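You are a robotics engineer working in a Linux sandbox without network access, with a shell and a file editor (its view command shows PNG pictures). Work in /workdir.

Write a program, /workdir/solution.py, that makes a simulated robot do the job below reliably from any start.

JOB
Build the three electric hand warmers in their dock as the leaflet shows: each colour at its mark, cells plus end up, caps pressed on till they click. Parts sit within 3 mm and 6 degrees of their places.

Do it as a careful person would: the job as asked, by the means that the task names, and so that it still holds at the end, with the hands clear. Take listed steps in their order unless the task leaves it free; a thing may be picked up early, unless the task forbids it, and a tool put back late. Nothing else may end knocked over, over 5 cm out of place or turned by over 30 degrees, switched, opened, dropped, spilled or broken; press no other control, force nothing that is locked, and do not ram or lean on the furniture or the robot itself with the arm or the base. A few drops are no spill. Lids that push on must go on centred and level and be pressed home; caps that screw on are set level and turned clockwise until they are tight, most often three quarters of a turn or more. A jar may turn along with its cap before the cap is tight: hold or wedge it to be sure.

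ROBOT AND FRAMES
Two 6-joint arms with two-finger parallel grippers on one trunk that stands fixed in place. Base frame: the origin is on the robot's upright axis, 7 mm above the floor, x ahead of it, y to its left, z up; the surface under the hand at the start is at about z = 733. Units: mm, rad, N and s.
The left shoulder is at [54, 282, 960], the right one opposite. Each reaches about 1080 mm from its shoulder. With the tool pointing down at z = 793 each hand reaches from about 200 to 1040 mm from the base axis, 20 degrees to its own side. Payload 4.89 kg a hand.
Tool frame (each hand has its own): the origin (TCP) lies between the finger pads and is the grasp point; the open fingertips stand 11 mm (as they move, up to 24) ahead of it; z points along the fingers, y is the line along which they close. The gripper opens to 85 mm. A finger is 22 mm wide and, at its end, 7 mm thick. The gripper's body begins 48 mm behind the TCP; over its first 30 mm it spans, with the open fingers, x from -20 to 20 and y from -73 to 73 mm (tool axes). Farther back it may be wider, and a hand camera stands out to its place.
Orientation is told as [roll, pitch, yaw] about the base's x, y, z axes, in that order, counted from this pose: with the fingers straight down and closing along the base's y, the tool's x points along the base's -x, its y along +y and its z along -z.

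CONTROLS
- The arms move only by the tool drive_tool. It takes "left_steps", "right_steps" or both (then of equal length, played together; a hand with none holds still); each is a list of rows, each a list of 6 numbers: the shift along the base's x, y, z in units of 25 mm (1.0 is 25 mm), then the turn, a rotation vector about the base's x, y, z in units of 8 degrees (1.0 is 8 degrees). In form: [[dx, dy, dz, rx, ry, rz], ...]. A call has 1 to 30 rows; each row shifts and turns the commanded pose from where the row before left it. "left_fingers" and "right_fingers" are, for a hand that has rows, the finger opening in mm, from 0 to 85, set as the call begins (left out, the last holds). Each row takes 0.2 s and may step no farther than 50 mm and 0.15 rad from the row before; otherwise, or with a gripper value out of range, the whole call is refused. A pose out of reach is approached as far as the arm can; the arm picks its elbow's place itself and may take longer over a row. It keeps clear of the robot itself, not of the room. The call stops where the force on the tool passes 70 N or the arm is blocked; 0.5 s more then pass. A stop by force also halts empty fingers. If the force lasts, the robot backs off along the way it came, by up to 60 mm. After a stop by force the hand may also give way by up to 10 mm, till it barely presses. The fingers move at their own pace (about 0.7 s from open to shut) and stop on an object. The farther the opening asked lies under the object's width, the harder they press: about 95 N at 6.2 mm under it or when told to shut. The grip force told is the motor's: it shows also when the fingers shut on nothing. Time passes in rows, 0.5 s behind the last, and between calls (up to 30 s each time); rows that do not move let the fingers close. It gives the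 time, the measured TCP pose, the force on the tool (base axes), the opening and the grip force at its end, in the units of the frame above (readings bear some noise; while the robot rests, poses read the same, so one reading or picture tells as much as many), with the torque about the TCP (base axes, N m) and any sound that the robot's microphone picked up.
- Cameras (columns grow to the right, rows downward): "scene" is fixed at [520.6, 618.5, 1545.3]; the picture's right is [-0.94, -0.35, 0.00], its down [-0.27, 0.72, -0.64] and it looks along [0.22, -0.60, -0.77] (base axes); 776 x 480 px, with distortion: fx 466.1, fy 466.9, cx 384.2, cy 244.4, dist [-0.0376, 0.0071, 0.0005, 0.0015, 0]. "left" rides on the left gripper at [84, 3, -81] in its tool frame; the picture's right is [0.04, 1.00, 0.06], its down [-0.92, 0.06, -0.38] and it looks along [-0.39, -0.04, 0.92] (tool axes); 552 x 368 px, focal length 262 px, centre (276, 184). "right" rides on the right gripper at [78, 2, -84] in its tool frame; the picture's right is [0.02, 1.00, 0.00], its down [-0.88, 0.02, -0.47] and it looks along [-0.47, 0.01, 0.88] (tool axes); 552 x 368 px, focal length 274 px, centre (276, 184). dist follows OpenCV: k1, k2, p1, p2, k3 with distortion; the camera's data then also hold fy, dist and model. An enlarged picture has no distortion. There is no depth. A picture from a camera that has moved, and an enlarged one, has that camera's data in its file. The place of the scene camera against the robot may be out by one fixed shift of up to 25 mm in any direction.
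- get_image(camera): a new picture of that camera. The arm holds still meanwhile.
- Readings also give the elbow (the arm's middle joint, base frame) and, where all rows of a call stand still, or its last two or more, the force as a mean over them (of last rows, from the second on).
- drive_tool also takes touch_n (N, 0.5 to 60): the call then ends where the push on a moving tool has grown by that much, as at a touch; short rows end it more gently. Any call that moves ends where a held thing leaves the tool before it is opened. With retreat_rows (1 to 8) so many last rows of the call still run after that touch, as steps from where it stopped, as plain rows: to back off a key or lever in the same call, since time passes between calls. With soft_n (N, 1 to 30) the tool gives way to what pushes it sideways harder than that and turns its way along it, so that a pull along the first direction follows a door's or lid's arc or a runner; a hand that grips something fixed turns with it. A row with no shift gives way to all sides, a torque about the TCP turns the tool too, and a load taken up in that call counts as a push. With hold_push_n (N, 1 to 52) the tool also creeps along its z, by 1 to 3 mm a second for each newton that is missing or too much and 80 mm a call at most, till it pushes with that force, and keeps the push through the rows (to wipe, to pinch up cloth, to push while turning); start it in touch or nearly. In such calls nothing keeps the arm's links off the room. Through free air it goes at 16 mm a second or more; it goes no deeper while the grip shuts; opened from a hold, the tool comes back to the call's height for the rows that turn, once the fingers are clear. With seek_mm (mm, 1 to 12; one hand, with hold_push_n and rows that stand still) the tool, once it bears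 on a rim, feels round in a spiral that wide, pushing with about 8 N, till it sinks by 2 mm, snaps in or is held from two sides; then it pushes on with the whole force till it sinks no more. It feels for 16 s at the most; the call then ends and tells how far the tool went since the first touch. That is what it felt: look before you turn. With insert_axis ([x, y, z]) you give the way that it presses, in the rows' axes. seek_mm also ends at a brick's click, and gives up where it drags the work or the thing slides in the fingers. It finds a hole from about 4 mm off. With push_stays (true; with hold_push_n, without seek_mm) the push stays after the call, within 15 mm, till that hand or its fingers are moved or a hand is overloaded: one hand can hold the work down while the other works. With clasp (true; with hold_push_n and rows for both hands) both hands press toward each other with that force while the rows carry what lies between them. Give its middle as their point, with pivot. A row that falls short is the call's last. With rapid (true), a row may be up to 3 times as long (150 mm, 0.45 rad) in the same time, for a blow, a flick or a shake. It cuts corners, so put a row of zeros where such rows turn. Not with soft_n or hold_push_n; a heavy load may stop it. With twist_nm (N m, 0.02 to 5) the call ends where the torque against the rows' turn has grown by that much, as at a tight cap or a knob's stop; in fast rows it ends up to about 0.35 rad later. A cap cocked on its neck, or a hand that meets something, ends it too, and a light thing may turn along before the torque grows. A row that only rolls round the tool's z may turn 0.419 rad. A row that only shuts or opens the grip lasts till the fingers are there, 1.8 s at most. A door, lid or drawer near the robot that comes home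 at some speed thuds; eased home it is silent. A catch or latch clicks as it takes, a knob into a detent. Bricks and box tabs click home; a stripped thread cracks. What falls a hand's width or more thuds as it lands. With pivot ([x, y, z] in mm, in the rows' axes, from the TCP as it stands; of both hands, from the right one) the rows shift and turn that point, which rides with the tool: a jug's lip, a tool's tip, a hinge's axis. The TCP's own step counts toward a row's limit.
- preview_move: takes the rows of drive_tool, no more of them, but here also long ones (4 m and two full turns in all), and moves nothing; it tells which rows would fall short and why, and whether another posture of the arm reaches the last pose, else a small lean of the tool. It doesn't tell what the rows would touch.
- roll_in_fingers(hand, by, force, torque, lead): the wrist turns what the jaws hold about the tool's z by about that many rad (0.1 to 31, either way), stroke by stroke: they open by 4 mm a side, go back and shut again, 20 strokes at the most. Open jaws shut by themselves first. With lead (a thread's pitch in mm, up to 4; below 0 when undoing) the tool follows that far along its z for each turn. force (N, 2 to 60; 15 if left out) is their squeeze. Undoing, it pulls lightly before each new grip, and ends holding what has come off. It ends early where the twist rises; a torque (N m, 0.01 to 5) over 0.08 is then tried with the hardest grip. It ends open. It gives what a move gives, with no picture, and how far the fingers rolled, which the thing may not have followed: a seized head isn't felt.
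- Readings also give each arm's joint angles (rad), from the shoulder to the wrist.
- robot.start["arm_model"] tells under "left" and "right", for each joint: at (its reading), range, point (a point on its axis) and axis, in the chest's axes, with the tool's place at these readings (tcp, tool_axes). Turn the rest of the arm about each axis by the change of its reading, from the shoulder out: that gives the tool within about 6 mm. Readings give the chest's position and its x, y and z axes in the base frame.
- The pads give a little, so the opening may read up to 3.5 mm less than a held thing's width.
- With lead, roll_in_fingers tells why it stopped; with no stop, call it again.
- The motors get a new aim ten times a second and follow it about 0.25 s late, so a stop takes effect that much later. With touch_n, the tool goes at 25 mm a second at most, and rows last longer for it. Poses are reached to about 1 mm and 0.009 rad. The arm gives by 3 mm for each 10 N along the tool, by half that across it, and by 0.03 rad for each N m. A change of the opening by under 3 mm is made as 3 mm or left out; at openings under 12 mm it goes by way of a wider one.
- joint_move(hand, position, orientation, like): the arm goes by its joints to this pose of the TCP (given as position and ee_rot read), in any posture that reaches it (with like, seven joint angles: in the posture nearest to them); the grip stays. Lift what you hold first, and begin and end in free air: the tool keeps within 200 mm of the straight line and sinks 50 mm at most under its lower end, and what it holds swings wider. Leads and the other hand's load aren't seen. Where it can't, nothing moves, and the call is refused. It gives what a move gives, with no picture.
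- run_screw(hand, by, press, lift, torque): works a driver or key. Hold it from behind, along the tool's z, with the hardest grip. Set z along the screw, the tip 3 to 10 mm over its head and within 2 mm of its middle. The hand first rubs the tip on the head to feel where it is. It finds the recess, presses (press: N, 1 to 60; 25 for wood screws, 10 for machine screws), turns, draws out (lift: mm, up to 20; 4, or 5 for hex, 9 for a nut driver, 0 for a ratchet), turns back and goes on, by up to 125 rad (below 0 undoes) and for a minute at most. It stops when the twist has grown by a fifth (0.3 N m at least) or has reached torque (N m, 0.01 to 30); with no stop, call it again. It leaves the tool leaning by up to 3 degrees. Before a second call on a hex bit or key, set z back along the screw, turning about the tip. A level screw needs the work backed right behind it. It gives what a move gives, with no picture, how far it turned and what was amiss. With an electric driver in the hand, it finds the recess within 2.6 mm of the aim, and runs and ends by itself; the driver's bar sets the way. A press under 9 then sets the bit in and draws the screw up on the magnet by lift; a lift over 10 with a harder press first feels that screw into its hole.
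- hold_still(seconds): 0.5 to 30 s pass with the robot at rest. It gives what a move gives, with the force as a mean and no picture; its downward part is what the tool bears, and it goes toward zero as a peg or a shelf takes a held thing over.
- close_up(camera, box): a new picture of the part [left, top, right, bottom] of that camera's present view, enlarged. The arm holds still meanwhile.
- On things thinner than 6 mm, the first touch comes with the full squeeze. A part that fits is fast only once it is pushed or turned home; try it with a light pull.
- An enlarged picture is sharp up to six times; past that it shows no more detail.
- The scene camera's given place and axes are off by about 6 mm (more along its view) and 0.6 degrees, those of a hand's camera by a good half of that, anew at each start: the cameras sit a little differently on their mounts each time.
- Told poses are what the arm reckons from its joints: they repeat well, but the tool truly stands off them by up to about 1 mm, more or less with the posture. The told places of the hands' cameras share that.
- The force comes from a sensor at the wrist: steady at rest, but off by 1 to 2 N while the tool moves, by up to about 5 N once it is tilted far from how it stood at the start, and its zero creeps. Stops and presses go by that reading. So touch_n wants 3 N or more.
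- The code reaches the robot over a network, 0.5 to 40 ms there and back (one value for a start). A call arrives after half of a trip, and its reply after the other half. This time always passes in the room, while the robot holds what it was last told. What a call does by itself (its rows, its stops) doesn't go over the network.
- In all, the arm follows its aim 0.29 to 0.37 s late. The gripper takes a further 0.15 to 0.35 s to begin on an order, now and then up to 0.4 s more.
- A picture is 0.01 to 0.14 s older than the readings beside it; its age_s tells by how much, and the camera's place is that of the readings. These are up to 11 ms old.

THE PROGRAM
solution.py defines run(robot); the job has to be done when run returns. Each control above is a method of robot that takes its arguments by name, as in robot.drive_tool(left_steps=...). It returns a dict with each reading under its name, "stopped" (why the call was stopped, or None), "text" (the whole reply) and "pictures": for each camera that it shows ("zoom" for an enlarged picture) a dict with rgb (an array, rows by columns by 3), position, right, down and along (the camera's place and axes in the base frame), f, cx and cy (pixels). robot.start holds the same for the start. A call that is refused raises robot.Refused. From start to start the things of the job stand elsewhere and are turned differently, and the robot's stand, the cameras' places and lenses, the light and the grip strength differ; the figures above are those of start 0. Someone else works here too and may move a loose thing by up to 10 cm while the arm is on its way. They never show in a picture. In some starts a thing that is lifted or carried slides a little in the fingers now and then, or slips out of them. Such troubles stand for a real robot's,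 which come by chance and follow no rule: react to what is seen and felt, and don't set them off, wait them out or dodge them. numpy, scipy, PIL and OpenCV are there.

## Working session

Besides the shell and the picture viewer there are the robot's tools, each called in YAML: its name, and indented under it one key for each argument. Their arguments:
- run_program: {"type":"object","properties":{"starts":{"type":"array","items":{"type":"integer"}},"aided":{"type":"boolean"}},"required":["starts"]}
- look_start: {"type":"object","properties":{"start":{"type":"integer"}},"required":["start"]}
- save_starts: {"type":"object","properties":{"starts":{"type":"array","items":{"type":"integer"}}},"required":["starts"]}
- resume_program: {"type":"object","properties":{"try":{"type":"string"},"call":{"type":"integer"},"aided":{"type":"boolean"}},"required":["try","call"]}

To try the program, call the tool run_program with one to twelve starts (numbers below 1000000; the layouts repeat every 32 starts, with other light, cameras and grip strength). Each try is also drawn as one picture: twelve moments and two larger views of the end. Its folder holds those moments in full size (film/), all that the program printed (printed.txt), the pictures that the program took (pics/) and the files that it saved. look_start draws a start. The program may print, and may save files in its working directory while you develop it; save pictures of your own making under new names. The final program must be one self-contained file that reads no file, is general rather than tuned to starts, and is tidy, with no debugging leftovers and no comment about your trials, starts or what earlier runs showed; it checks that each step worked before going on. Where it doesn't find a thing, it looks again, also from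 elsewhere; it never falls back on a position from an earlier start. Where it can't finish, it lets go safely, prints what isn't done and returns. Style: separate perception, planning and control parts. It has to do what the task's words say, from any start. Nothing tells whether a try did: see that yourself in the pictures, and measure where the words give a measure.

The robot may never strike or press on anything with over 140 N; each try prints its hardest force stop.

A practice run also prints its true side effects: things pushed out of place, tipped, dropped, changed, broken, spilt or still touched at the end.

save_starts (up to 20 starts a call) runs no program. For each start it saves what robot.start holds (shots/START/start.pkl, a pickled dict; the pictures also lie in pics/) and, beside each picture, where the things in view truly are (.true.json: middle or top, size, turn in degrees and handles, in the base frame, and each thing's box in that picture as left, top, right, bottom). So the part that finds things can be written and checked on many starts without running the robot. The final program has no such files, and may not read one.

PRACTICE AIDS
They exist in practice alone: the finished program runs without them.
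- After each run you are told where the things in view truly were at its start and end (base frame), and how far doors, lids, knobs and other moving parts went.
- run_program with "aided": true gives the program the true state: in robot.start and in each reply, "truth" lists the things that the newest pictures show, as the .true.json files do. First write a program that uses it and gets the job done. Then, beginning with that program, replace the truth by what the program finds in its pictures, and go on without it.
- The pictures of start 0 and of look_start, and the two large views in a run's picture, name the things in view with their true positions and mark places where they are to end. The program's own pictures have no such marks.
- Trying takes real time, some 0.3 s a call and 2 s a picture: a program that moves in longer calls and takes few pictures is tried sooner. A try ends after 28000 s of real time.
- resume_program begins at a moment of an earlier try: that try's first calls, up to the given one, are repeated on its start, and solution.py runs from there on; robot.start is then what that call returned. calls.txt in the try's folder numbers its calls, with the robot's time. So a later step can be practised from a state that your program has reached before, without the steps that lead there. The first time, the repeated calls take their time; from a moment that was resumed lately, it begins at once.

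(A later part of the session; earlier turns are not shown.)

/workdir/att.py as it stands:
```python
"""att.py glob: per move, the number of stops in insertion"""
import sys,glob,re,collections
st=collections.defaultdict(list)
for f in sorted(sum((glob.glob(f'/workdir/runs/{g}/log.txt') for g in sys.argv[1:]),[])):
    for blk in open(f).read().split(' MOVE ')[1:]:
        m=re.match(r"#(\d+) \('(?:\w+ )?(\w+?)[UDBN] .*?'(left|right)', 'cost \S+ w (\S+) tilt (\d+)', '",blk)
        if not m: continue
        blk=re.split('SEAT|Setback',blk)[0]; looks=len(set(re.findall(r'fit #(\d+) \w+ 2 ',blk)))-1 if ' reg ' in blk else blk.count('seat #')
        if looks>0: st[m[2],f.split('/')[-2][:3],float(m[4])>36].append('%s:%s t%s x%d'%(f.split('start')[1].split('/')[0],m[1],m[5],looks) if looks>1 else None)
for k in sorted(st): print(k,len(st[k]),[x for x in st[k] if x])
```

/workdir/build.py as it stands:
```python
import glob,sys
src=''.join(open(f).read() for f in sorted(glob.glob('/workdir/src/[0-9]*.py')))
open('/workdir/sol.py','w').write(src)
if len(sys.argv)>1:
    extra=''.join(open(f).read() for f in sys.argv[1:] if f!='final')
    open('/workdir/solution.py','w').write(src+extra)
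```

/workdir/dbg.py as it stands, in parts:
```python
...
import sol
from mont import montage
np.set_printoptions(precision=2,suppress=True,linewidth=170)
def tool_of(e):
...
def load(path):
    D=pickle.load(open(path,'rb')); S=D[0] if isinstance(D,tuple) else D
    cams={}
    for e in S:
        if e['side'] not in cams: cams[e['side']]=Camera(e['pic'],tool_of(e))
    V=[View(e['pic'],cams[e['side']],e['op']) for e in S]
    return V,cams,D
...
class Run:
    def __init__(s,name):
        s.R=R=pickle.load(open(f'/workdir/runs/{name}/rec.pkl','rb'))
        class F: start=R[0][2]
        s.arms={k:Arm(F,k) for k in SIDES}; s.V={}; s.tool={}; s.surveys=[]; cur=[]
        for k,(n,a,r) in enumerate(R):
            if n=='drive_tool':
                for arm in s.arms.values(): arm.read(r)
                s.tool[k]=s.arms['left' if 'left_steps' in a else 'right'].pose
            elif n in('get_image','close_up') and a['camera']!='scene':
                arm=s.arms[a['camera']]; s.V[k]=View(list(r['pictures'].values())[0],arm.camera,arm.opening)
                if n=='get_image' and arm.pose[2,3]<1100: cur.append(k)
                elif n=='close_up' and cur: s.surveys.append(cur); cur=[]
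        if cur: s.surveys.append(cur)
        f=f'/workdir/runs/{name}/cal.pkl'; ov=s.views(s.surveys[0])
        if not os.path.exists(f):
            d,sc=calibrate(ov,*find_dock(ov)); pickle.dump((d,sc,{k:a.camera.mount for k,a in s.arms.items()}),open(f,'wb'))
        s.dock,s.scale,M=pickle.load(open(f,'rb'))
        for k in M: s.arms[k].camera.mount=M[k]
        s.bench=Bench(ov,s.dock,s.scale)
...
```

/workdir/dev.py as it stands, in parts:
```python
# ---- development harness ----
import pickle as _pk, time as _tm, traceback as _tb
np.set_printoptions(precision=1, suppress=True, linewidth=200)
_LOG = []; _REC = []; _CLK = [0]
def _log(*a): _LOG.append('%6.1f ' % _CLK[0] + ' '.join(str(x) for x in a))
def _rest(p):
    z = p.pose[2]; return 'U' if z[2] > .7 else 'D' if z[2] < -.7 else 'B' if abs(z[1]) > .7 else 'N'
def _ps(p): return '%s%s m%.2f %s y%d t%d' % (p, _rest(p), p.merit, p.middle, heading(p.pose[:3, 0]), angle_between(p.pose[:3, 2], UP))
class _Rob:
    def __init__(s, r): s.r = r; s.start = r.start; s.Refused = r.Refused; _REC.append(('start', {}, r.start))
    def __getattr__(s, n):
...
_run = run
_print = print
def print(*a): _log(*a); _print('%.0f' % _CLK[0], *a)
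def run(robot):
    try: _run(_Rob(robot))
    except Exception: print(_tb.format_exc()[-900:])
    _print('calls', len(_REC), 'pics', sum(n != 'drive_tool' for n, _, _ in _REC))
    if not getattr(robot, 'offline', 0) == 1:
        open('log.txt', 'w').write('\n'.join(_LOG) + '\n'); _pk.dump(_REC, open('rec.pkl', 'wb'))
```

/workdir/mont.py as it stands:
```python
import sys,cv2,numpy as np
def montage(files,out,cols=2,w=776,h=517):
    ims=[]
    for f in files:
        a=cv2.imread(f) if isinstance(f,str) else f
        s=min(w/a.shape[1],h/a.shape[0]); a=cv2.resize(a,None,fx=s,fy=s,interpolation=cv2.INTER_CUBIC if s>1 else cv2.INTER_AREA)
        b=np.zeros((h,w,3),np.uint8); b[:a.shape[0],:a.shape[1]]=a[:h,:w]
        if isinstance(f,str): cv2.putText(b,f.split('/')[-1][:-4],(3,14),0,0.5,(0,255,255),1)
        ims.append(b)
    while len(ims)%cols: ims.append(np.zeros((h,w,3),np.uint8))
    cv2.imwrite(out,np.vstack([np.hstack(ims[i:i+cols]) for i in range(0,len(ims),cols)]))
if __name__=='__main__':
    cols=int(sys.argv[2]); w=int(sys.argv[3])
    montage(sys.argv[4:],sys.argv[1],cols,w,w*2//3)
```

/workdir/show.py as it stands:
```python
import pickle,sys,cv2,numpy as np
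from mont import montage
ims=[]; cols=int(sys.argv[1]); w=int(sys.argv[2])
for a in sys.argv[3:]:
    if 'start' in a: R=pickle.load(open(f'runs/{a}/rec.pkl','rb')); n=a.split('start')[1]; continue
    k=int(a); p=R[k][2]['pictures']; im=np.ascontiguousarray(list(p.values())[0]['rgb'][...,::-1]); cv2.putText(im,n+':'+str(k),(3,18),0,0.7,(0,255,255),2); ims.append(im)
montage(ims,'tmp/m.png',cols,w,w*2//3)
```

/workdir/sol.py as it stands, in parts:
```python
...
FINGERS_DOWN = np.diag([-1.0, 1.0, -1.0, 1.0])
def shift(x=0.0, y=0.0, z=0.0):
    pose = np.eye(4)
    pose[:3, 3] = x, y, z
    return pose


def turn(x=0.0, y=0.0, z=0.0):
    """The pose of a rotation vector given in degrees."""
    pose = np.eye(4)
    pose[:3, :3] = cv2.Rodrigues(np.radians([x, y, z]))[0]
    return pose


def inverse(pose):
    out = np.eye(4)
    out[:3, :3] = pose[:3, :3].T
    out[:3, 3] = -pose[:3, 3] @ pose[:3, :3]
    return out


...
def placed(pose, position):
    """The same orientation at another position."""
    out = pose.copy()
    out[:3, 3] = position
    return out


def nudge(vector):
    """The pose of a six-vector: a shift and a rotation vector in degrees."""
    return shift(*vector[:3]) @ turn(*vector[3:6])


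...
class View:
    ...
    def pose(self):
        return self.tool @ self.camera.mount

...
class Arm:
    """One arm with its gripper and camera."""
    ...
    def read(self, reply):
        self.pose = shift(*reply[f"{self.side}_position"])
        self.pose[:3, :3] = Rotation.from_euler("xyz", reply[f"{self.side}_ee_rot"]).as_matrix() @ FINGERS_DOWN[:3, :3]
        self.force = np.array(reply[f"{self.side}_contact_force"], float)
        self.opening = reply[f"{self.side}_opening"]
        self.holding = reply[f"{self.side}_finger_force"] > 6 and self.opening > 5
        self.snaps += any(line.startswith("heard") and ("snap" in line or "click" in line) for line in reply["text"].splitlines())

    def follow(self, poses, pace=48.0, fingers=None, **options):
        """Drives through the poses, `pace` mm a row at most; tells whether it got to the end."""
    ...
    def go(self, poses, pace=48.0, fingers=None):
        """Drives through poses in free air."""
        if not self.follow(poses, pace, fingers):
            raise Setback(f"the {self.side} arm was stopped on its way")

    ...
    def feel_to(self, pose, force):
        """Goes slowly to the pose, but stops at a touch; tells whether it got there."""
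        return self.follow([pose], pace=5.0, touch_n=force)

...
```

```bash
cd /workdir && cat src/5_parts.py src/4_room.py; ls runs; ./py att.py '011*' '012*' '013*'
```

```text
# ======================================================================================
# Perception: the loose parts
# ======================================================================================

# The ways in which a part can rest, each with the range of turns that look different.
RESTS = {"upright": (np.eye(4), 180), "broad side": (turn(x=90), 360), "narrow side": (turn(y=90), 360),
         "upside down": (turn(x=180), 180)}
LOOSE_FREEDOM = (3, 3, 1, 3, 3, 7)
ASKEW_FREEDOM = (3, 3, 3, 10, 10, 10)


@dataclass(eq=False)
class Part:
    """A part in some pose; `merit` tells from 0 to 1 how well pictures bear that out."""
    kind: str
    shape: Shape
    pose: np.ndarray
    colour: str = ""
    merit: float = 0.0

    def __str__(self):
        return f"{self.colour} {self.kind}".strip()

    @property
    def solids(self):
        return [apply(self.pose, points) for points in self.shape.solids]

    @property
    def corners(self):
        return apply(self.pose, self.shape.corners)

    @property
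    def tipped(self):
        """By how many quarter turns the part is off upright."""
        return round(angle_between(self.pose[:3, 2], UP) / 90)

    @property
    def middle(self):
        return apply(self.pose, self.shape.middle)

    @property
    def top(self):
        return apply(self.pose, self.shape.high * UP)

    @property
    def box(self):
        return self.pose, self.shape.low, self.shape.high

    def turns_end_to(self, end, view):
        return end == AROUND or angle_between(end * self.pose[:3, 2], view.eye - self.middle) < 62

    def end_for_end(self):
        return replace(self, pose=self.pose @ shift(*self.shape.middle) @ turn(x=180) @ shift(*-self.shape.middle))

    def overlaps(self, other):
        if np.linalg.norm(self.middle - other.middle) > 80:
            return False
        lattice = np.array(list(itertools.product((-0.3, 0, 0.3), repeat=3)))
        for one, two in ((self, other), (other, self)):
            inner = apply(inverse(two.pose) @ one.pose, one.shape.middle + lattice * one.shape.size)
            if (np.abs(inner - two.shape.middle) < 0.42 * two.shape.size).all(1).any():
                return True
        return False


def rests_of(kind):
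    return [rest for rest in RESTS if (kind, rest) != ("cell", "narrow side")]


def resting(shape, rest):
    """The pose in which the shape rests that way on the level z = 0, its middle over the origin."""
    pose = RESTS[rest][0] @ shift(*-shape.middle)
    return shift(z=-apply(pose, shape.corners)[:, 2].min()) @ pose


def patch_pixels(part, points, view, blockers):
    """Where the view shows those of the part's surface points that it can see."""
    points = apply(part.pose, points[~part.shape.hides(points, apply(inverse(part.pose), view.eye))])
    return view.project(points[view.shows(points, blockers)])[None]


def likeness(part, views, blockers):
    """From 0 to 1: whether those of the part's patches that can be seen have the right paint.

    The ends of a lying part may be in deep shade, so they only tip the balance.
    """
    firm, faint = [], []
    for paint, end, points in part.shape.patches:
        facing = [view for view in views if part.turns_end_to(end, view)]
        places = [(view, patch_pixels(part, points, view, blockers)) for view in facing]
        samples = [(value / 255, view.detail_at(part.middle) ** 2)
                   for view, pixels in places if pixels.size for value in look_up(view.paints[paint], pixels)[0]]
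        if len(samples) >= 3:
            values, weights = zip(*samples)
            (faint if end != AROUND and part.tipped == 1 else firm).append(np.average(values, weights=weights))
    if not firm:
        return 0.0
    return float(ramp(min(firm), 0.04, 0.25) * ramp(np.mean(firm), 0.2, 0.45) * (0.6 + 0.4 * np.mean(faint or 1)))


def hue_of(part, views, blockers):
    points = next(points for paint, _, points in part.shape.patches if paint == "tint")
    total = np.zeros(3)
    for view in views:
        pixels = patch_pixels(part, points, view, blockers)
        if pixels.size:
            total += look_up(view.paint("tint"), pixels)[0] @ (look_up(view.rgb, pixels)[0] * view.camera.gains)
    return float(cv2.cvtColor(total.astype(np.float32)[None, None], cv2.COLOR_RGB2HSV)[0, 0, 0])


def refit(part, views, freedom=LOOSE_FREEDOM, blockers=(), **options):
    """The part moved to where the views show its edges, with their support as its merit."""
    pose, support = fit_pose(part.shape, part.pose, views, freedom, blockers, **options)
    return replace(part, pose=pose, merit=support)


def judged(part, views, blockers=()):
    """The fitted part, with a merit that also takes in its paint."""
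    return replace(part, merit=part.merit * likeness(part, views, blockers))


def telling_views(part, views, count):
    """The best few views of the part, and the best ones of each of its ends."""
    chosen = []
    for end in (AROUND, TOP, BOTTOM):
        facing = [view for view in views if part.turns_end_to(end, view)]
        chosen += best_views(facing, part.middle, count if end == AROUND else 2)
    return list(dict.fromkeys(chosen))


class PaintSpace:
    """For each small cube over the table, the share of views that show the parts' paints there.

    Where a view shows one of the known parts, it has no say.
    """
    PAINTS = ("tint", "green", "dark")

    def __init__(self, views, grid, table, known):
        self.origin, self.step = np.r_[grid.low, table], grid.step
        levels = table + np.arange(0, 150, grid.step)
        total = np.zeros((len(levels), *grid.shape, 4), np.float32)
        for view in views:
            holes = disc(5 * view.focal / (view.eye[2] - table))
            layers = [cv2.morphologyEx(view.paint(paint), cv2.MORPH_CLOSE, holes) for paint in self.PAINTS]
            image = np.dstack([*layers, np.ones_like(layers[0])]) * view.clear_of([part.corners for part in known])[..., None]
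            for level, z in zip(total, levels):
                level += grid.lay(view, image, z)
        *sums, self.votes = total.transpose(3, 1, 2, 0).copy()
        self.shares = dict(zip(self.PAINTS, sums / np.maximum(self.votes, 2)))

    def scores(self, shape, poses, cubes):
        """For each pose about each cube: how far the shape has its paint inside it and not around it."""
        size = self.shares["tint"].shape
        columns = cubes[:, :1] * size[1] + cubes[:, 1:2]

        def paint_at(pose, growth):
            samples = []
            for paint, end, points in shape.patches:
                if end == AROUND:
                    points = apply(pose, points + growth * 2 * (points - shape.middle) / shape.size)[::2]
                    x, y, z = np.rint(points / self.step).astype(int).T
                    z = (z + cubes[:, 2:]).clip(0, size[2] - 1)
                    samples.append(self.shares[paint].take((columns + x * size[1] + y) * size[2] + z, mode="clip"))
            return np.hstack(samples).mean(1)

        return np.array([paint_at(pose, -2.5) - 0.7 * paint_at(pose, 7) for pose in poses])

    def resting_poses(self, shape, rests, floor, area):
        """Likely poses of a shape that rests flat on the floor, somewhere in the area."""
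        cubes = np.c_[np.argwhere(area), np.rint((floor[area] - self.origin[2]) / self.step).astype(int)]
        cubes = cubes[self.shares[shape.patches[0][0]][tuple((cubes + [0, 0, 2]).T)] > 0.3]
        for rest in rests * (len(cubes) > 0):
            poses = [turn(z=yaw) @ resting(shape, rest) for yaw in range(0, RESTS[rest][1], 12)]
            scores = self.scores(shape, poses, cubes)
            best = np.zeros(area.shape, np.float32)
            best[cubes[:, 0], cubes[:, 1]] = scores.max(0)
            peaks = (best == cv2.dilate(best, disc(12 / self.step))) & (best > 0.3)
            for k in np.nonzero(peaks[cubes[:, 0], cubes[:, 1]])[0]:
                yield shift(*self.origin + self.step * cubes[k]) @ poses[scores[:, k].argmax()]

    def any_poses(self, shape, area, count):
        """Likely poses of a shape in any attitude, at so many lumps of its paint."""
        shares, blur = self.shares[shape.patches[0][0]], shape.size.prod() ** (1 / 3) / self.step
        lumps = ndimage.gaussian_filter(shares, blur / 5) - ndimage.gaussian_filter(shares, blur / 1.5)
        lumps *= area[..., None] * self.votes / (self.votes + 3)
        peaks = np.argwhere((lumps == ndimage.maximum_filter(lumps, 13)) & (lumps > 0.1))
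        attitudes = [turn(*vector) @ shift(*-shape.middle) for vector in Rotation.random(600, 0).as_rotvec(degrees=True)]
        for peak in peaks[np.argsort(-lumps[tuple(peaks.T)])[:count]]:
            cubes = peak + list(itertools.product(range(-3, 4), repeat=3))
            cubes = cubes[cubes[:, 2] >= 0]
            scores, chosen = self.scores(shape, attitudes, cubes), []
            for k in np.argsort(-scores.max(1)):
                if len(chosen) < 10 and all(np.abs((attitudes[k] * other)[:3, :3].sum(0)).min() < 0.93 for other in chosen):
                    chosen.append(attitudes[k])
                    yield shift(*self.origin + self.step * cubes[scores[k].argmax()]) @ attitudes[k]


def try_candidates(candidates, views, count, blockers, freedom=LOOSE_FREEDOM):
    """The candidates that have some merit once each is fitted in its best few views."""
    fitted = []
    for candidate in candidates:
        swallowed = any(other.merit > 0.55 and other.shape.size.prod() > 2.5 * candidate.shape.size.prod()
                        and other.overlaps(candidate) for other in fitted)
        if not swallowed:
            around = [other.box for other in blockers if not other.overlaps(candidate)]
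            telling = telling_views(candidate, views, count)
            fitted.append(judged(refit(candidate, telling, freedom, around), telling, around))
    return [part for part in fitted if part.merit > 0.3]


def winners(parts, least):
    """The best of the parts, no two in the same place; in doubt a part counts as upright."""
    def rank(part):
        return part.merit * (0.88 if part.tipped else 1.0)

    chosen = []
    for part in sorted(parts, key=rank, reverse=True):
        if rank(part) > least and not any(part.overlaps(other) for other in chosen):
            chosen.append(part)
    return chosen


def name_colours(parts, colours, views, blockers):
    """Gives each of some parts of one kind another of the colours, by its hue."""
    hues = [hue_of(part, best_views(views, part.middle, 4), [other.box for other in blockers if other is not part])
            for part in parts]
    misfit = wrapped(np.array(hues)[:, None] - [np.mean(HUES[colour]) for colour in colours]) ** 2
    for row, column in zip(*linear_sum_assignment(misfit)):
        parts[row].colour = colours[column]


# ======================================================================================
# Perception: the table seen from above, and what stands in the way on it
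# ======================================================================================

class Grid:
    """Square cells over a stretch of the table; rows run along x, columns along y."""

    def __init__(self, low, high, step):
        self.low, self.step = np.array(low, float), step
        self.shape = tuple(int(n) for n in np.ceil((np.array(high) - self.low) / step))

    def cells(self, points):
        """Row and column of the cell under each point; beyond the border, of the nearest cell."""
        index = np.rint((np.asarray(points)[..., :2] - self.low) / self.step).astype(int)
        return index[..., 0].clip(0, self.shape[0] - 1), index[..., 1].clip(0, self.shape[1] - 1)

    def places(self, rows, columns):
        return self.low + self.step * np.stack([rows, columns], -1)

    def filled(self, image, points, value):
        """The image, with the value drawn over the convex outline of the points."""
        sixteenths = np.rint((points[:, 1::-1] - self.low[::-1]) / self.step * 16).astype(np.int32)
        return cv2.fillConvexPoly(image, cv2.convexHull(sixteenths), float(value), shift=4)

    def lay(self, view, image, z):
        """An image of the view, as it falls on the level z."""
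        lens = np.array([[view.focal, 0, view.centre[0]], [0, view.focal, view.centre[1]], [0, 0, 1]])
        level = np.c_[[0, self.step, 0], [self.step, 0, 0], np.r_[self.low, z] - view.eye]
        return cv2.warpPerspective(image, lens @ view.pose[:3, :3].T @ level, self.shape[::-1],
                                   flags=cv2.INTER_LINEAR | cv2.WARP_INVERSE_MAP)


WORKSPACE = ((350, -900), (1250, 750))
TRAY_FLOOR = 6.0
TRAY_RIM = 11.2
RIM_WIDTH = 4.2
SOCKET_HEIGHT = 22.0


def disc(radius):
    return cv2.getStructuringElement(cv2.MORPH_ELLIPSE, (2 * round(radius) + 1,) * 2)


def best_rectangle(places, worth):
    """The corners of the rectangle that takes in most of the places' worth."""
    options = []
    for angle in np.arange(0, 90, 0.5):
        axes = turn(z=angle)[:2, :2]
        ends, gain = [], 0
        for along in (places @ axes).T:
            order = along.argsort()
            sums = worth[order].cumsum()
            ends.append(along[order[[sums.argmin(), sums.argmax()]]])
            gain += np.ptp(sums)
        options.append((gain, np.c_[ends[0][[0, 1, 1, 0]], ends[1][[0, 0, 1, 1]]] @ axes.T))
    return max(options, key=lambda option: option[0])[1]


def find_trays(views, z):
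    """The four corners of each wooden tray."""
    grid = Grid(*WORKSPACE, 3)
    wood, pale = (sum(grid.lay(view, view.paint(paint) * view.clear_of(), z) for view in views) for paint in ("wood", "pale"))
    worth = wood / (wood + pale + 0.4) - 0.5
    wooden = cv2.morphologyEx((worth > 0).astype(np.uint8), cv2.MORPH_OPEN, disc(2))
    trays = []
    for contour in cv2.findContours(wooden, cv2.RETR_EXTERNAL, cv2.CHAIN_APPROX_SIMPLE)[0]:
        size = np.multiply(cv2.minAreaRect(contour)[1], grid.step)
        if 120 < size.min() and size.max() < 420:
            near = cv2.dilate(cv2.fillConvexPoly(0 * wooden, cv2.convexHull(contour), 1), disc(4)) > 0
            trays.append(best_rectangle(grid.places(*np.nonzero(near)), worth[near]))
    return trays


def fit_rims(views, tray, table):
    """The tray's corners, once each side is moved onto the edges of its rim."""
    fitted = tray.copy()
    for ends in ([k - 1, k] for k in range(4)):
        first, last = corners = np.c_[tray[ends], [table, table]]
        top = ring(np.linalg.norm(last - first) - 30, RIM_WIDTH, 0, TRAY_RIM, y=RIM_WIDTH / 2)
        pose = shift(*(first + last) / 2) @ turn(z=heading(last - first))
        seen, support = fit_pose(Shape([solid(top, top * [1, 1, 0])], [top]), pose, best_views(views, pose[:3, 3]),
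                                 [0, 4, 0, 0, 0, 1], frame=pose, reaches=(12, 4, 2))
        fitted[ends] += (support > 0.35) * (apply(seen @ inverse(pose), corners) - corners)[:, :2]
    return fitted


def find_sockets(views, tray, table, scale):
    """The top outlines of the six sockets for cells, if this tray has them."""
    places = [(x * scale, y * scale) for x in (10, 80) for y in (-72.5, 2.5, 77.5)]
    outer, inner = ([ring(size * scale, size * scale, 2.5, SOCKET_HEIGHT, *place) for place in places]
                    for size in (27.5, 21.5))
    shape = Shape([solid(top, top * [1, 1, 0.3]) for top in outer], outer + inner)
    middle = np.r_[tray.mean(0), table]
    views = best_views(views, middle)
    fits = [fit_pose(shape, shift(*middle) @ turn(z=heading(tray[1] - tray[0]) + quarter), views, [3, 3, 0.5, 0, 0, 1])
            for quarter in (0, 90, 180, 270)]
    pose, support = max(fits, key=lambda fit: fit[1])
    return [apply(pose, top) for top in outer] if support > 0.4 else []


def clutter(view, known, table):
    """Two images: where the view shows something other than bare table, and where it can tell.

    It cannot tell behind the gripper and in front of known things, given by their corners.
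    """
    telling = cv2.erode(view.clear_of(known), disc(4))
    tones = cv2.GaussianBlur(view.tones, (0, 0), 0.8)
    detail = np.linalg.norm(tones - cv2.GaussianBlur(tones, (0, 0), 2.0), axis=2)
    busy = (detail > 2.0 + 2 * np.percentile(detail, 35)) | (view.paint("pale") < 0.02)
    busy = cv2.morphologyEx(busy * telling, cv2.MORPH_OPEN, np.ones((2, 2)))
    busy = cv2.morphologyEx(busy, cv2.MORPH_CLOSE, disc(25 * view.focal / (view.eye[2] - table)))
    return np.dstack([busy * telling, telling]).astype(np.float32)


def find_obstacles(views, grid, table, known):
    """Top outlines of the things that are not among the known ones, and which cells are bare table.

    A cell counts as taken from the table up to the first level through which several views see bare table.
    """
    images = [clutter(view, known, table) for view in views]

    def votes(z):
        return cv2.split(sum(grid.lay(view, image, table + z) for view, image in zip(views, images)))

    busy, telling = votes(5)
    labels = ndimage.label(ndimage.binary_opening(busy < 0.5 * telling - 0.5, disc(2)))[0]
    bare = labels == np.bincount(labels.ravel(), minlength=2)[1:].argmax() + 1
    top = grid.filled(np.zeros(grid.shape, np.uint8), grid.places(*np.nonzero(bare)), 1)
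    standing = (cv2.erode(top, disc(3)) > 0) & (busy > 0.7 * telling) & (telling > 1.5)
    heights = np.zeros(grid.shape, np.float32)
    for z in range(15, 260, 10):
        busy, telling = votes(z)
        standing &= telling - busy < 0.7 + 0.25 * telling
        heights[standing] = z + 10

    obstacles = []
    labels, count = ndimage.label(ndimage.binary_dilation(heights > 0, disc(2)))
    for label in range(1, count + 1):
        cells = np.nonzero((labels == label) & (heights > 0))
        places, height = grid.places(*cells), np.percentile(heights[cells], 90)
        if len(places) * grid.step ** 2 > 15000 and places[:, 0].mean() > grid.places(*np.nonzero(bare))[:, 0].mean():
            obstacles += leaning_board(places, table)
        elif len(places) * grid.step ** 2 > 200:
            obstacles.append(np.c_[places, np.full(len(places), table + height)])
    return obstacles, bare


def leaning_board(places, table):
    """Steps that cover the leaflet, which rises from the front edge of the places that it hides."""
    hull = places[ConvexHull(places).vertices]
    legs = np.roll(hull, -1, 0) - hull
    front = unit(legs[legs[:, 1].argmin()])
    depth = places @ [-front[1], front[0]]
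    steps = [(places[depth - depth.min() >= back], table + 60 + 2 * back) for back in range(0, 110, 10)]
    return [np.c_[step, np.full(len(step), z)] for step, z in steps if len(step)]
002_start0
003_start0
004_start0
005_start0
006_start0
007_start0
008_start0
008_start1
008_start10
008_start2
008_start3
008_start6
008_start7
008_start9
009_start0
010_start0
010_start1
010_start2
010_start3
011_start1
011_start2
011_start3
011_start4
011_start5
011_start6
011_start7
011_start9
012_start5
012_start6
012_start7
013_start32
013_start35
013_start36
013_start37
013_start40
013_start42
013_start43
('bridge', '011', False) 11 []
('bridge', '011', True) 9 []
('bridge', '012', False) 4 []
('bridge', '012', True) 4 []
('bridge', '013', False) 7 []
('bridge', '013', True) 10 []
('cap', '011', False) 12 ['6:377 t24 x2']
('cap', '011', True) 7 []
('cap', '012', False) 3 []
('cap', '012', True) 3 []
('cap', '013', False) 9 []
('cap', '013', True) 6 []
('cell', '011', False) 47 ['9:350 t0 x4']
('cell', '012', False) 18 []
('cell', '013', False) 36 []
('core', '011', False) 19 ['1:252 t24 x4', '3:152 t24 x4']
('core', '011', True) 5 []
('core', '012', False) 6 []
('core', '012', True) 3 []
('core', '013', False) 9 []
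('core', '013', True) 9 ['35:318 t50 x2']
('shell', '011', False) 20 ['1:280 t0 x2', '3:180 t0 x2', '6:158 t0 x2', '7:331 t0 x2', '9:169 t24 x2', '9:187 t24 x2']
('shell', '011', True) 4 ['7:297 t16 x2']
('shell', '012', False) 5 ['7:361 t0 x2']
('shell', '012', True) 4 ['7:195 t16 x2']
('shell', '013', False) 10 ['32:281 t0 x5', '32:430 t0 x3', '35:489 t8 x2', '35:634 t24 x5', '36:417 t0 x5', '36:582 t16 x2']
('shell', '013', True) 9 ['40:292 t0 x2', '43:401 t8 x2', '43:520 t16 x2']
```

```bash
cd /workdir && grep -n "MOVE #281\|MOVE #417\|MOVE #634" runs/013_start3[256]/log.txt | cut -c1-150; awk '/MOVE #281/,/Setback/' runs/013_start32/log.txt | sed 's/stopped in row/row/; s/ ([a-z]* hand): the force on the tool changed by.*/ touch/; s/   */ /g' | cut -c1-170
```

```text
runs/013_start32/log.txt:80: 310.2 MOVE #281 ('purple shellU m0.88 [853.8 378.3 759.1] y10 t0', 'left', 'cost 2.3 w 28.5 tilt 0', 'shell of the purple
runs/013_start35/log.txt:163: 774.7 MOVE #634 ('purple shellU m0.88 [796.9 228.4 771.7] y67 t0', 'left', 'cost 5.1 w 31.0 tilt 24', 'shell of the purp
runs/013_start36/log.txt:112: 485.4 MOVE #417 ('pink shellU m0.89 [819.6 292.  762.8] y41 t0', 'left', 'cost 1.2 w 30.7 tilt 0', 'shell of the pink wa
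 310.2 MOVE #281 ('purple shellU m0.88 [853.8 378.3 759.1] y10 t0', 'left', 'cost 2.3 w 28.5 tilt 0', 'shell of the purple warmer') cpu 0.4
 315.1 fit #283 shell 1 m0.96 d [-0.8 0.1 0.6] [ 0. 0. -0.1]
 326.4 reg 0.87 [-1.2 0.3 -0.1] [ 0.3 0.4 -0.5 0.3 0.1 -0. ]
 326.4 reg 0.60 [-0.8 -1.7 1.3] [ 1.3 0.8 -2.3 0. -0.1 -0.1]
 326.4 fit #289 shell 2 m0.85 d [ 1. -0.6 -1.1] [-0.3 -0.4 -0.1]
 326.4 fit #289 shell 2 m0.85 d [ 1. -0.5 -1.1] [-0.3 -0.4 -0.1]
 329.0 #291 l [781.4 -19.8 847.8] F [0.1 0.6 1. ] op 28.5 23.6 ["row 4 touch
 330.3 reg 0.86 [-1.4 0.3 -0.2] [ 0.3 0.2 -0.5 0.3 0.2 -0. ]
 330.3 reg 0.60 [-0.6 -1.6 1.3] [ 1.1 0.8 -2.1 0. -0.1 -0. ]
 330.3 fit #294 shell 2 m0.85 d [0. 0.3 0.1] [-0.6 0.4 -0.1]
 330.3 fit #294 shell 2 m0.85 d [0. 0.3 0.1] [-0.6 0.5 -0.1]
 333.1 #296 l [781.1 -19.2 848.1] F [ 0.1 -0.4 1.7] op 28.5 22.4 ["row 5 touch
 334.4 reg 0.85 [-1.3 0.2 0.5] [ 0.1 0.2 -1. 0.2 0.2 -0. ]
 334.4 reg 0.61 [-0.6 -1.6 1.4] [ 1. 0.6 -2.2 0. -0.1 -0. ]
 334.4 fit #299 shell 2 m0.84 d [-0.1 0. -0.2] [-0. 0. 0.1]
 334.4 fit #299 shell 2 m0.84 d [-0.1 0. -0.2] [0. 0. 0.1]
 337.1 #301 l [780.3 -21.1 846.9] F [-0.3 -0.1 0.4] op 28.5 23.4 ["row 5 touch
 338.4 reg 0.84 [-1.1 0.6 0.1] [-0.1 0.8 -0.6 0.3 0.3 0. ]
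 338.4 reg 0.59 [-0.4 -1.5 1.3] [ 0.1 0.8 -1.9 0. -0. -0. ]
 338.4 fit #304 shell 2 m0.77 d [0.3 0.3 0.3] [ 1.4 -1.5 0. ]
 338.4 fit #304 shell 2 m0.81 d [-0.2 -0.2 0.7] [ 2.2 -2.8 -0.1]
 341.2 #306 l [781.7 -19.5 847.4] F [-0.1 -0.3 0.8] op 28.5 22.7 ["row 5 touch
 342.5 reg 0.84 [-1.1 0.2 0. ] [-0.3 0.5 -0.6 0.3 0.3 -0. ]
 342.5 reg 0.61 [-0.4 -1.4 1.2] [ 0.2 0.7 -1.8 0. -0. 0. ]
 342.5 fit #309 shell 2 m0.88 d [-0.2 -0.4 1. ] [-0.4 0.5 -0.1]
 342.5 fit #309 shell 2 m0.88 d [-0.3 -0.4 1. ] [-0.4 0.5 -0.1]
 345.8 #311 l [782.5 -19.8 835.1] F [-0.1 -0.2 -0.3] op 28.5 23.2 ["row 7 touch
 347.2 reg 0.81 [-1. 0.6 -0.1] [-0.7 0.6 -0.3 0.3 0.4 0.1]
 347.2 reg 0.60 [-0.2 -1.2 1.1] [-0.6 0.8 -1.5 0. 0. 0. ]
 347.2 fit #314 shell 2 m0.80 d [ 0.2 0.8 -3.1] [-2.3 2.5 -0. ]
 347.2 fit #314 shell 2 m0.83 d [ 0. 0.6 -3. ] [-2.6 2.8 -0.1]
 350.1 #316 l [780.5 -19.9 849.9] F [-0.3 -1. 0.7] op 28.5 23.6 ["row 5 touch
 351.3 Setback: the purple shell does not go into its place.
```

```bash
cd /workdir && python3 - <<'E'
import re
s=open('dev.py').read()
s=s.replace("_LOG = []; _REC = []; _CLK = [0]","""class _Rec:
    def __init__(s): s.n = 0; s.pics = 0; s.f = None
    def __len__(s): return s.n
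    def append(s, e):
        s.n += 1; s.pics += e[0] != 'drive_tool'
        if s.f: _pk.dump(e, s.f); s.f.flush()
_LOG = []; _REC = _Rec(); _CLK = [0]; _LF = []""")
s=s.replace("def _log(*a): _LOG.append('%6.1f ' % _CLK[0] + ' '.join(str(x) for x in a))","""def _log(*a):
    _LOG.append('%6.1f ' % _CLK[0] + ' '.join(str(x) for x in a))
    for f in _LF: f.write(_LOG[-1] + '\\n'); f.flush()""")
s=s[:s.index("def run(robot):")]+'''def run(robot):
    if not getattr(robot, 'offline', 0) == 1:
        _LF.append(open('log.txt', 'w')); _REC.f = open('rec.pkl', 'wb')
    try: _run(_Rob(robot))
    except Exception: print(_tb.format_exc()[-900:])
    _print('calls', len(_REC), 'pics', _REC.pics)
'''
open('dev.py','w').write(s)
open('rec.py','w').write('''import pickle
def load_rec(name):
    out=[]
    with open(f'/workdir/runs/{name}/rec.pkl','rb') as f:
        try:
            while True: out.append(pickle.load(f))
        except (EOFError,pickle.UnpicklingError): pass
    return out[0] if isinstance(out[0],list) else out
''')
d=open('dbg.py').read().replace("pickle.load(open(f'/workdir/runs/{name}/rec.pkl','rb'))","load_rec(name)").replace("from mont import montage","from mont import montage\nfrom rec import load_rec"); open('dbg.py','w').write(d)
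d=open('show.py').read().replace("pickle.load(open(f'runs/{a}/rec.pkl','rb'))","load_rec(a)").replace("from mont import montage","from mont import montage\nfrom rec import load_rec"); open('show.py','w').write(d)
E
cat replay.py; python3 build.py dev.py; du -sh runs; df -h . | tail -1; python3 -c "
from rec import load_rec
R=load_rec('013_start32'); print(len(R)); print(R[285][0],R[285][1].keys(),R[285][2].keys(), R[285][2]['pictures'].keys())"
```

```text
"""replay.py run : runs that run's own solution on its recorded replies, and dumps what each single-view check saw"""
import sys,pickle,importlib.util,numpy as np
def load(name):
    spec=importlib.util.spec_from_file_location('old',f'/workdir/runs/{name}/solution.py'); m=importlib.util.module_from_spec(spec); sys.modules['old']=m; spec.loader.exec_module(m)
    R=pickle.load(open(f'/workdir/runs/{name}/rec.pkl','rb'))
    class End(BaseException): pass
    class Fake:
        offline=1; start=R[0][2]; k=0; stop=len(R)
        class Refused(Exception): pass
        def __getattr__(s,n):
            def call(**a):
                Fake.k+=1
                if Fake.k>=Fake.stop or R[Fake.k][0]!=n: raise End()
                return R[Fake.k][2]
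            return call
    def go(stop=None):
        Fake.stop=stop or len(R)
        try: m.run(Fake())
        except End: print('replay ended at',Fake.k)
    return m,Fake,go
if __name__=='__main__':
    m,Fake,go=load(sys.argv[1]); out=[]
    f=m.Job.check_hold
    def g(job,arm,view):
        out.append(dict(k=Fake.k,kind=arm.load.kind,hold=arm.load.pose.copy(),id=id(arm.load),first=not hasattr(arm.load,'seen'),dock=job.bench.dock.copy(),filled=[s.filled for s in job.bench.seats])); arm.load.seen=1; return f(job,arm,view)
    m.Job.check_hold=g; m._print=lambda *a:None; go(); pickle.dump(out,open(f'/workdir/runs/{sys.argv[1]}/holds.pkl','wb'))
7.3G	runs
/dev/vda        252G  8.7G   73G  11% /
1608
drive_tool dict_keys(['left_steps', 'touch_n']) dict_keys(['stopped', 'text', 'clock', 'left_position', 'left_ee_rot', 'left_contact_force', 'left_wrist_torque', 'left_opening', 'left_finger_force', 'left_joint angles', 'left_elbow', 'right_position', 'right_ee_rot', 'right_contact_force', 'right_wrist_torque', 'right_opening', 'right_finger_force', 'right_joint angles', 'right_elbow', "left joints allow a turn about the tool's z of", 'chest position', 'chest axes', 'truth', 'pictures']) dict_keys([])
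```

```bash
cd /workdir && python3 -c "
from rec import load_rec
R=load_rec('013_start32')
for k in (288,289,290,291,293,294,298,299,303,304,308,309,313,314):
    r=R[k][2]; print(k,R[k][0],r.get('left_position'),r.get('left_ee_rot'),[ {a:b for a,b in t.items() if a not in('box','boxes','size')} for t in r.get('truth',[]) if t['name'] in('purple shell','purple core')])
print(R[291][2]['text'][:900])
"; cat truthlib.py; sed -n 285,293p runs/013_start32/calls.txt | cut -c1-200
```

```text
288 close_up None None []
289 close_up None None []
290 drive_tool [781.8, -19.5, 857.4] [0.006, 0.0, 0.677] []
291 drive_tool [781.4, -19.8, 847.8] [0.006, 0.0, 0.677] []
293 close_up None None []
294 close_up None None []
298 close_up None None []
299 close_up None None []
303 close_up None None []
304 close_up None None []
308 close_up None None []
309 close_up None None []
313 close_up None None []
314 close_up None None []
clock: 329.0
left_position: [781.4, -19.8, 847.8]
left_ee_rot: [0.006, 0.0, 0.677]
left_contact_force: [0.1, 0.6, 1.0]
left_wrist_torque: [-0.08, 0.02, 0.02]
left_opening: 28.5
left_finger_force: 23.6
left_joint angles: [0.389, 0.995, 0.0, 0.838, 1.829, 1.573, 1.066]
left_elbow: [386.9, 278.0, 1191.9]
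right_position: [470.6, -480.1, 1080.0]
right_ee_rot: [0.0, -0.7, 0.869]
right_contact_force: [1.1, -0.1, -1.6]
right_wrist_torque: [0.12, -0.04, -0.01]
right_opening: 85.2
right_finger_force: 0.1
right_joint angles: [-0.908, -0.365, 0.0, 2.128, 1.592, 0.888, -1.838]
right_elbow: [-27.9, -295.9, 1356.9]
left joints allow a turn about the tool's z of: [4.014, -1.92]
chest position: [0.0, -0.0, 959.9]
chest axes: [[1.0, 0.0, 0.0], [0.0, 1.0, 0.0], [0.0, 0.0, 1.0]]
stopped in row 4 (left hand): the force on the tool changed by as much as was asked; the commanded pose now lies on the row's line
import json,glob
def truth(s):
    out={}
    for f in glob.glob(f'/workdir/shots/{s}/pics/*.true.json'):
        for t in json.load(open(f))['things']:
            out[(t['name'],tuple(t['centre']))]=t
    return sorted(out.values(),key=lambda t:(t['name'].split()[-1],t['name']))
285 318.6 s drive_tool
286 320.1 s drive_tool
287 326.4 s drive_tool
288 326.4 s close_up
289 326.4 s close_up
290 327.7 s drive_tool
291 329.0 s drive_tool
292 330.3 s drive_tool
293 330.3 s close_up
```

```bash
cd /workdir && python3 -c "
from rec import load_rec
R=load_rec('013_start32')
print(R[288][2].keys()); print([(k,len(r.get('truth') or [])) for k,(n,a,r) in enumerate(R[:330]) if r.get('truth')][-8:])
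print(R[0][2]['truth'][:2])
"; python3 show.py 2 600 013_start32 288 289 313 314
```

```text
dict_keys(['stopped', 'text', '1.93 times; it has an f, cx and cy of its own', 'truth', 'pictures'])
[(322, 16), (323, 16), (324, 16), (325, 16), (326, 16), (327, 16), (328, 16), (329, 16)]
[{'name': 'pink heater core', 'centre': [903.0, 325.0, 772.0], 'size': [49.0, 29.0, 61.0], 'yaw': 75.0, 'tilt': 9, 'foot_top_z': [738.0, 805.0]}, {'name': 'pink metal shell', 'centre': [904.0, 400.0, 763.0], 'size': [49.0, 29.0, 42.0], 'yaw': -44.0, 'tilt': 7, 'foot_top_z': [739.0, 787.0]}]
```

View /workdir/tmp/m.png

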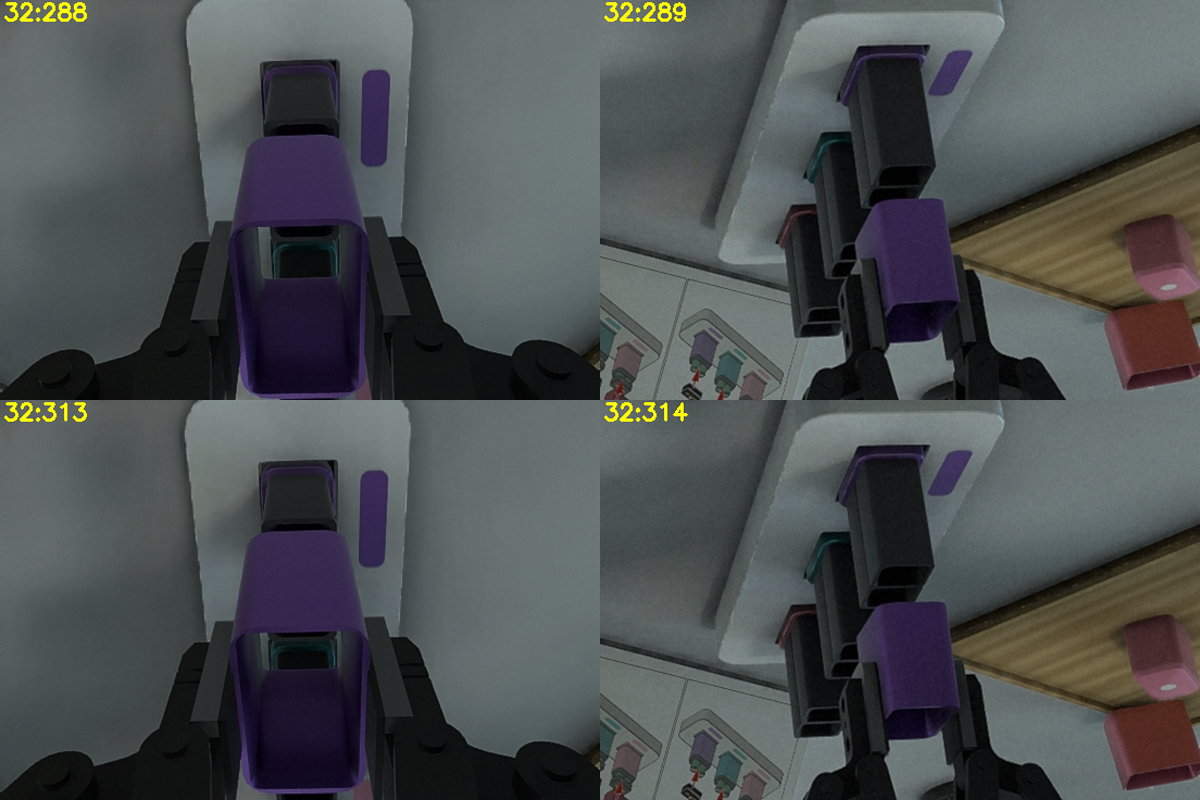

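```bash
cd /workdir && cat > exp/probe.py <<'E'


def run(robot):
    arm = Arm.__new__(Arm); arm.robot, arm.side, arm.snaps, arm.load = robot, 'left', 0, None
    arm.read(robot.start); arm.aim = arm.pose
    top = arm.pose.copy()   # 10 above the rim
    np.set_printoptions(precision=1, suppress=True)
    def probe(x, y, yaw=0):
        p = top @ shift(x, y) @ turn(z=yaw)
        arm.go([shift(z=-4) @ p], 10.); at = (inverse(top) @ arm.pose)[:2, 3]
        arm.feel_to(shift(z=-18) @ p, 7)
        r = '%s%.0f' % (at, top[2, 3] - arm.pose[2, 3] - 10)
        arm.go([placed(arm.aim, np.r_[arm.aim[:2, 3], top[2, 3] - 4])], 5.)
        return r
    for y in (0, .6, -.6, 1.2, -1.2):
        print(y, [probe(x, y) for x in (-1.5, -.7, 0, .7, 1.5)])
    print('yaw', [probe(0, 0, a) for a in (-2, -1, 1, 2)])
    robot.get_image(camera='left'); robot.get_image(camera='right')
E
python3 build.py exp/probe.py
```

```text
(no output)
```

resume_program:
  try: "013_start32"
  call: 290

```text
start 32: the program ran to its end; ended at 433 s after 89 calls; force stops 0; side effects: purple shell is still touched; picture: runs/014_start32/film.png
truly, at the start (base frame, mm): pink heater core middle [903.0, 325.0, 772.0], turned 75.0 degrees; pink metal shell middle [904.0, 400.0, 763.0], turned -44.0 degrees; rechargeable cell middle [986.0, -191.0, 764.0], turned -7.0 degrees; rechargeable cell middle [951.0, -243.0, 770.0], turned -25.0 degrees; contact bridge middle [696.0, -243.0, 740.0], turned -119.0 degrees; teal heater core middle [833.0, 225.0, 769.0], turned -72.0 degrees; teal metal shell middle [719.0, 414.0, 760.0], turned 5.0 degrees; rechargeable cell middle [948.0, -366.0, 770.0], turned -173.0 degrees; rechargeable cell middle [854.0, -199.0, 770.0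], turned 37.0 degrees; contact bridge middle [691.0, -333.0, 740.0], turned 39.0 degrees; purple heater core middle [890.0, 227.0, 769.0], turned 34.0 degrees; purple metal shell middle [853.0, 379.0, 760.0], turned 11.0 degrees; rechargeable cell middle [836.0, -252.0, 770.0], turned 92.0 degrees; rechargeable cell middle [822.0, -367.0, 770.0], turned -13.0 degrees; contact bridge middle [797.0, -329.0, 746.0], turned -123.0 degrees; pink warmer cap middle [830.0, 290.0, 755.0], turned -106.0 degrees
truly, at the end (base frame, mm): pink heater core middle [907.0, 81.0, 777.0], turned -141.0 degrees; pink metal shell middle [904.0, 400.0, 763.0], turned -44.0 degrees; rechargeable cell middle [986.0, -191.0, 764.0], turned -7.0 degrees; rechargeable cell middle [951.0, -243.0, 770.0], turned -25.0 degrees; contact bridge middle [696.0, -243.0, 740.0], turned -119.0 degrees; teal heater core middle [844.0, 31.0, 777.0], turned 39.0 degrees; teal metal shell middle [719.0, 414.0, 760.0], turned 5.0 degrees; rechargeable cell middle [948.0, -366.0, 770.0], turned -173.0 degrees; rechargeable cell middle [854.0, -199.0, 770.0], turned 37.0 degrees; contact bridge middle [691.0, -333.0, 740.0], turned 39.0 degrees; purple heater core middle [781.0, -20.0, 777.0], turned 38.0 degrees; purple metal shell middle [782.0, -19.0, 834.0], turned 37.0 degrees; rechargeable cell middle [836.0, -252.0, 770.0], turned 92.0 degrees; rechargeable cell middle [822.0, -367.0, 770.0], turned -13.0 degrees; contact bridge middle [797.0, -329.0, 746.0], turned -123.0 degrees; pink warmer cap middle [830.0, 290.0, 755.0], turned -106.0 degrees
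0 ['[-1.  -0.3]0', '[-0.9 -0.2]2', '[-0.4 -0.2]8', '[-0.3 -0.3]-0', '[1.4 0.2]1']
0.6 ['[-1.8  0.5]2', '[-0.5  0.6]2', '[-0.5 -0.2]1', '[0.6 0.6]8', '[1.3 0.9]8']
-0.6 ['[-1.7 -0.8]-3', '[-0.6 -0.7]-2', '[-0.6 -0.7]9', '[-0.1  0.1]8', '[ 1.1 -0.6]9']
1.2 ['[-0.9  1.3]-3', '[-1.4  1.1]-3', '[-0.3  0.7]-2', '[1.1 1.9]-2', '[0.6 0.6]-2']
-1.2 ['[-2.  -1.2]-2', '[-0.7 -0.6]-1', '[-0.4 -1.3]-2', '[ 1.3 -1.2]-2', '[ 1.8 -1. ]-1']
yaw ['[ 0.1 -0.1]-0', '[ 0.3 -0.3]8', '[-0.4 -0.5]0', '[-0.1 -0.1]8']
```

```bash
cd /workdir && cat > exp/probe.py <<'E'


def run(robot):
    arm = Arm.__new__(Arm); arm.robot, arm.side, arm.snaps, arm.load = robot, 'left', 0, None
    arm.read(robot.start); arm.aim = arm.pose
    top = arm.pose.copy()   # 10 above the rim
    np.set_printoptions(precision=1, suppress=True)
    def probe(x, y, **k):
        p = top @ shift(x, y)
        arm.go([shift(z=-4) @ p], 10.); at = (inverse(top) @ arm.pose)[:2, 3]
        arm.feel_to(shift(z=-18) @ p, 5)
        d = top[2, 3] - arm.pose[2, 3] - 10
        t = robot.drive_tool(left_steps=[[0] * 6])['clock']
        r = robot.drive_tool(left_steps=[[0] * 6] * 2, insert_axis=[0, 0, -1], **k); arm.read(r); arm.aim = arm.pose
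        print(k, at, '%.0f' % d, '->', (inverse(top) @ arm.pose)[:3, 3] - [0, 0, 10], arm.force, '%.1fs' % (r['clock'] - t), r['stopped'], r['text'].split('chest axes')[1].split('\n')[1:])
        robot.get_image(camera='left')
        arm.go([placed(arm.aim, np.r_[arm.aim[:2, 3], top[2, 3]])], 5.)
    for x, y in ((-1.5, 0), (0, 1.4), (1.5, -1.4), (-1.5, 1.5), (2.5, 0)):
        probe(x, y, hold_push_n=6, seek_mm=3)
    robot.get_image(camera='left'); robot.get_image(camera='right')
E
python3 build.py exp/probe.py
```

```text
(no output)
```

resume_program:
  try: "013_start32"
  call: 290

```text
start 32: the program ran to its end; ended at 443 s after 32 calls; force stops 0; side effects: purple shell is still touched; picture: runs/015_start32/film.png
truly, at the start (base frame, mm): pink heater core middle [903.0, 325.0, 772.0], turned 75.0 degrees; pink metal shell middle [904.0, 400.0, 763.0], turned -44.0 degrees; rechargeable cell middle [986.0, -191.0, 764.0], turned -7.0 degrees; rechargeable cell middle [951.0, -243.0, 770.0], turned -25.0 degrees; contact bridge middle [696.0, -243.0, 740.0], turned -119.0 degrees; teal heater core middle [833.0, 225.0, 769.0], turned -72.0 degrees; teal metal shell middle [719.0, 414.0, 760.0], turned 5.0 degrees; rechargeable cell middle [948.0, -366.0, 770.0], turned -173.0 degrees; rechargeable cell middle [854.0, -199.0, 770.0], turned 37.0 degrees; contact bridge middle [691.0, -333.0, 740.0], turned 39.0 degrees; purple heater core middle [890.0, 227.0, 769.0], turned 34.0 degrees; purple metal shell middle [853.0, 379.0, 760.0], turned 11.0 degrees; rechargeable cell middle [836.0, -252.0, 770.0], turned 92.0 degrees; rechargeable cell middle [822.0, -367.0, 770.0], turned -13.0 degrees; contact bridge middle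 [797.0, -329.0, 746.0], turned -123.0 degrees; pink warmer cap middle [830.0, 290.0, 755.0], turned -106.0 degrees
truly, at the end (base frame, mm): pink heater core middle [907.0, 81.0, 777.0], turned -142.0 degrees; pink metal shell middle [904.0, 400.0, 763.0], turned -44.0 degrees; rechargeable cell middle [986.0, -191.0, 764.0], turned -7.0 degrees; rechargeable cell middle [951.0, -243.0, 770.0], turned -25.0 degrees; contact bridge middle [696.0, -243.0, 740.0], turned -119.0 degrees; teal heater core middle [844.0, 31.0, 777.0], turned 39.0 degrees; teal metal shell middle [719.0, 414.0, 760.0], turned 5.0 degrees; rechargeable cell middle [948.0, -366.0, 770.0], turned -173.0 degrees; rechargeable cell middle [854.0, -199.0, 770.0], turned 37.0 degrees; contact bridge middle [691.0, -333.0, 740.0], turned 39.0 degrees; purple heater core middle [780.0, -19.0, 777.0], turned 40.0 degrees; purple metal shell middle [778.0, -19.0, 837.0], turned 39.0 degrees; rechargeable cell middle [836.0, -252.0, 770.0], turned 92.0 degrees; rechargeable cell middle [822.0, -367.0, 770.0], turned -13.0 degrees; contact bridge middle [797.0, -329.0, 746.0], turned -123.0 degrees; pink warmer cap middle [830.0, 290.0, 755.0], turned -106.0 degrees
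{'hold_push_n': 6, 'seek_mm': 3} [-1.  -0.3] 0 -> [-1.4 -2.   1.4] [-0.5  3.3  6.8] 17.3s None []
{'hold_push_n': 6, 'seek_mm': 3} [1.  0.9] -1 -> [ 3.   1.5 47.8] [ 3.6 -6.2  5.8] 21.1s None []
{'hold_push_n': 6, 'seek_mm': 3} [ 1.3 -0.4] 0 -> [-1.7 -0.4  1.1] [ 0.  -0.5  6.3] 17.3s None []
{'hold_push_n': 6, 'seek_mm': 3} [-1.5  1.6] 1 -> [0.5 0.2 1.8] [ 1.1 -1.2  5.7] 17.2s None []
{'hold_push_n': 6, 'seek_mm': 3} [2.3 0.8] 1 -> [3.6 1.2 1.5] [ 1.7 -1.9  6.3] 17.2s None []
```

```bash
cd /workdir && cat > exp/probe.py <<'E'


def run(robot):
    arm = Arm.__new__(Arm); arm.robot, arm.side, arm.snaps, arm.load = robot, 'left', 0, None
    arm.read(robot.start); arm.aim = arm.pose
    top = arm.pose.copy()   # 10 above the rim
    np.set_printoptions(precision=1, suppress=True)
    mouth = top @ FINGERS_DOWN @ shift(z=-41.7); hold = inverse(mouth) @ top; rim = shift(z=-10) @ mouth @ shift(-.6, 0.1)
    def probe(x, y):
        at = lambda *v: rim @ shift(x, y) @ nudge(np.array(v, float)) @ hold
        arm.go([at(2.5, 2.5, 9, -7, 4, 0)], 10.)
        a = arm.follow([at(2.5, 2.5, 1.5, -7, 4, 0), at(-1, -1, .5, -7, 4, 0), at(-1, -1, -4, -3, 2, 0), at(0, 0, -9, 0, 0, 0)], 2., touch_n=7)
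        r = '%d:%.0f' % (a, top[2, 3] - arm.pose[2, 3] - 10), round(float(np.linalg.norm(arm.force)))
        arm.go([placed(arm.aim, np.r_[arm.aim[:2, 3], top[2, 3]])], 5.)
        return r
    for y in (0, .8, -.8, 1.6, -1.6):
        print(y, [probe(x, y) for x in (-1.6, -.8, 0, .8, 1.6)]); robot.get_image(camera='left')
    robot.get_image(camera='right')
E
python3 build.py exp/probe.py
```

```text
(no output)
```

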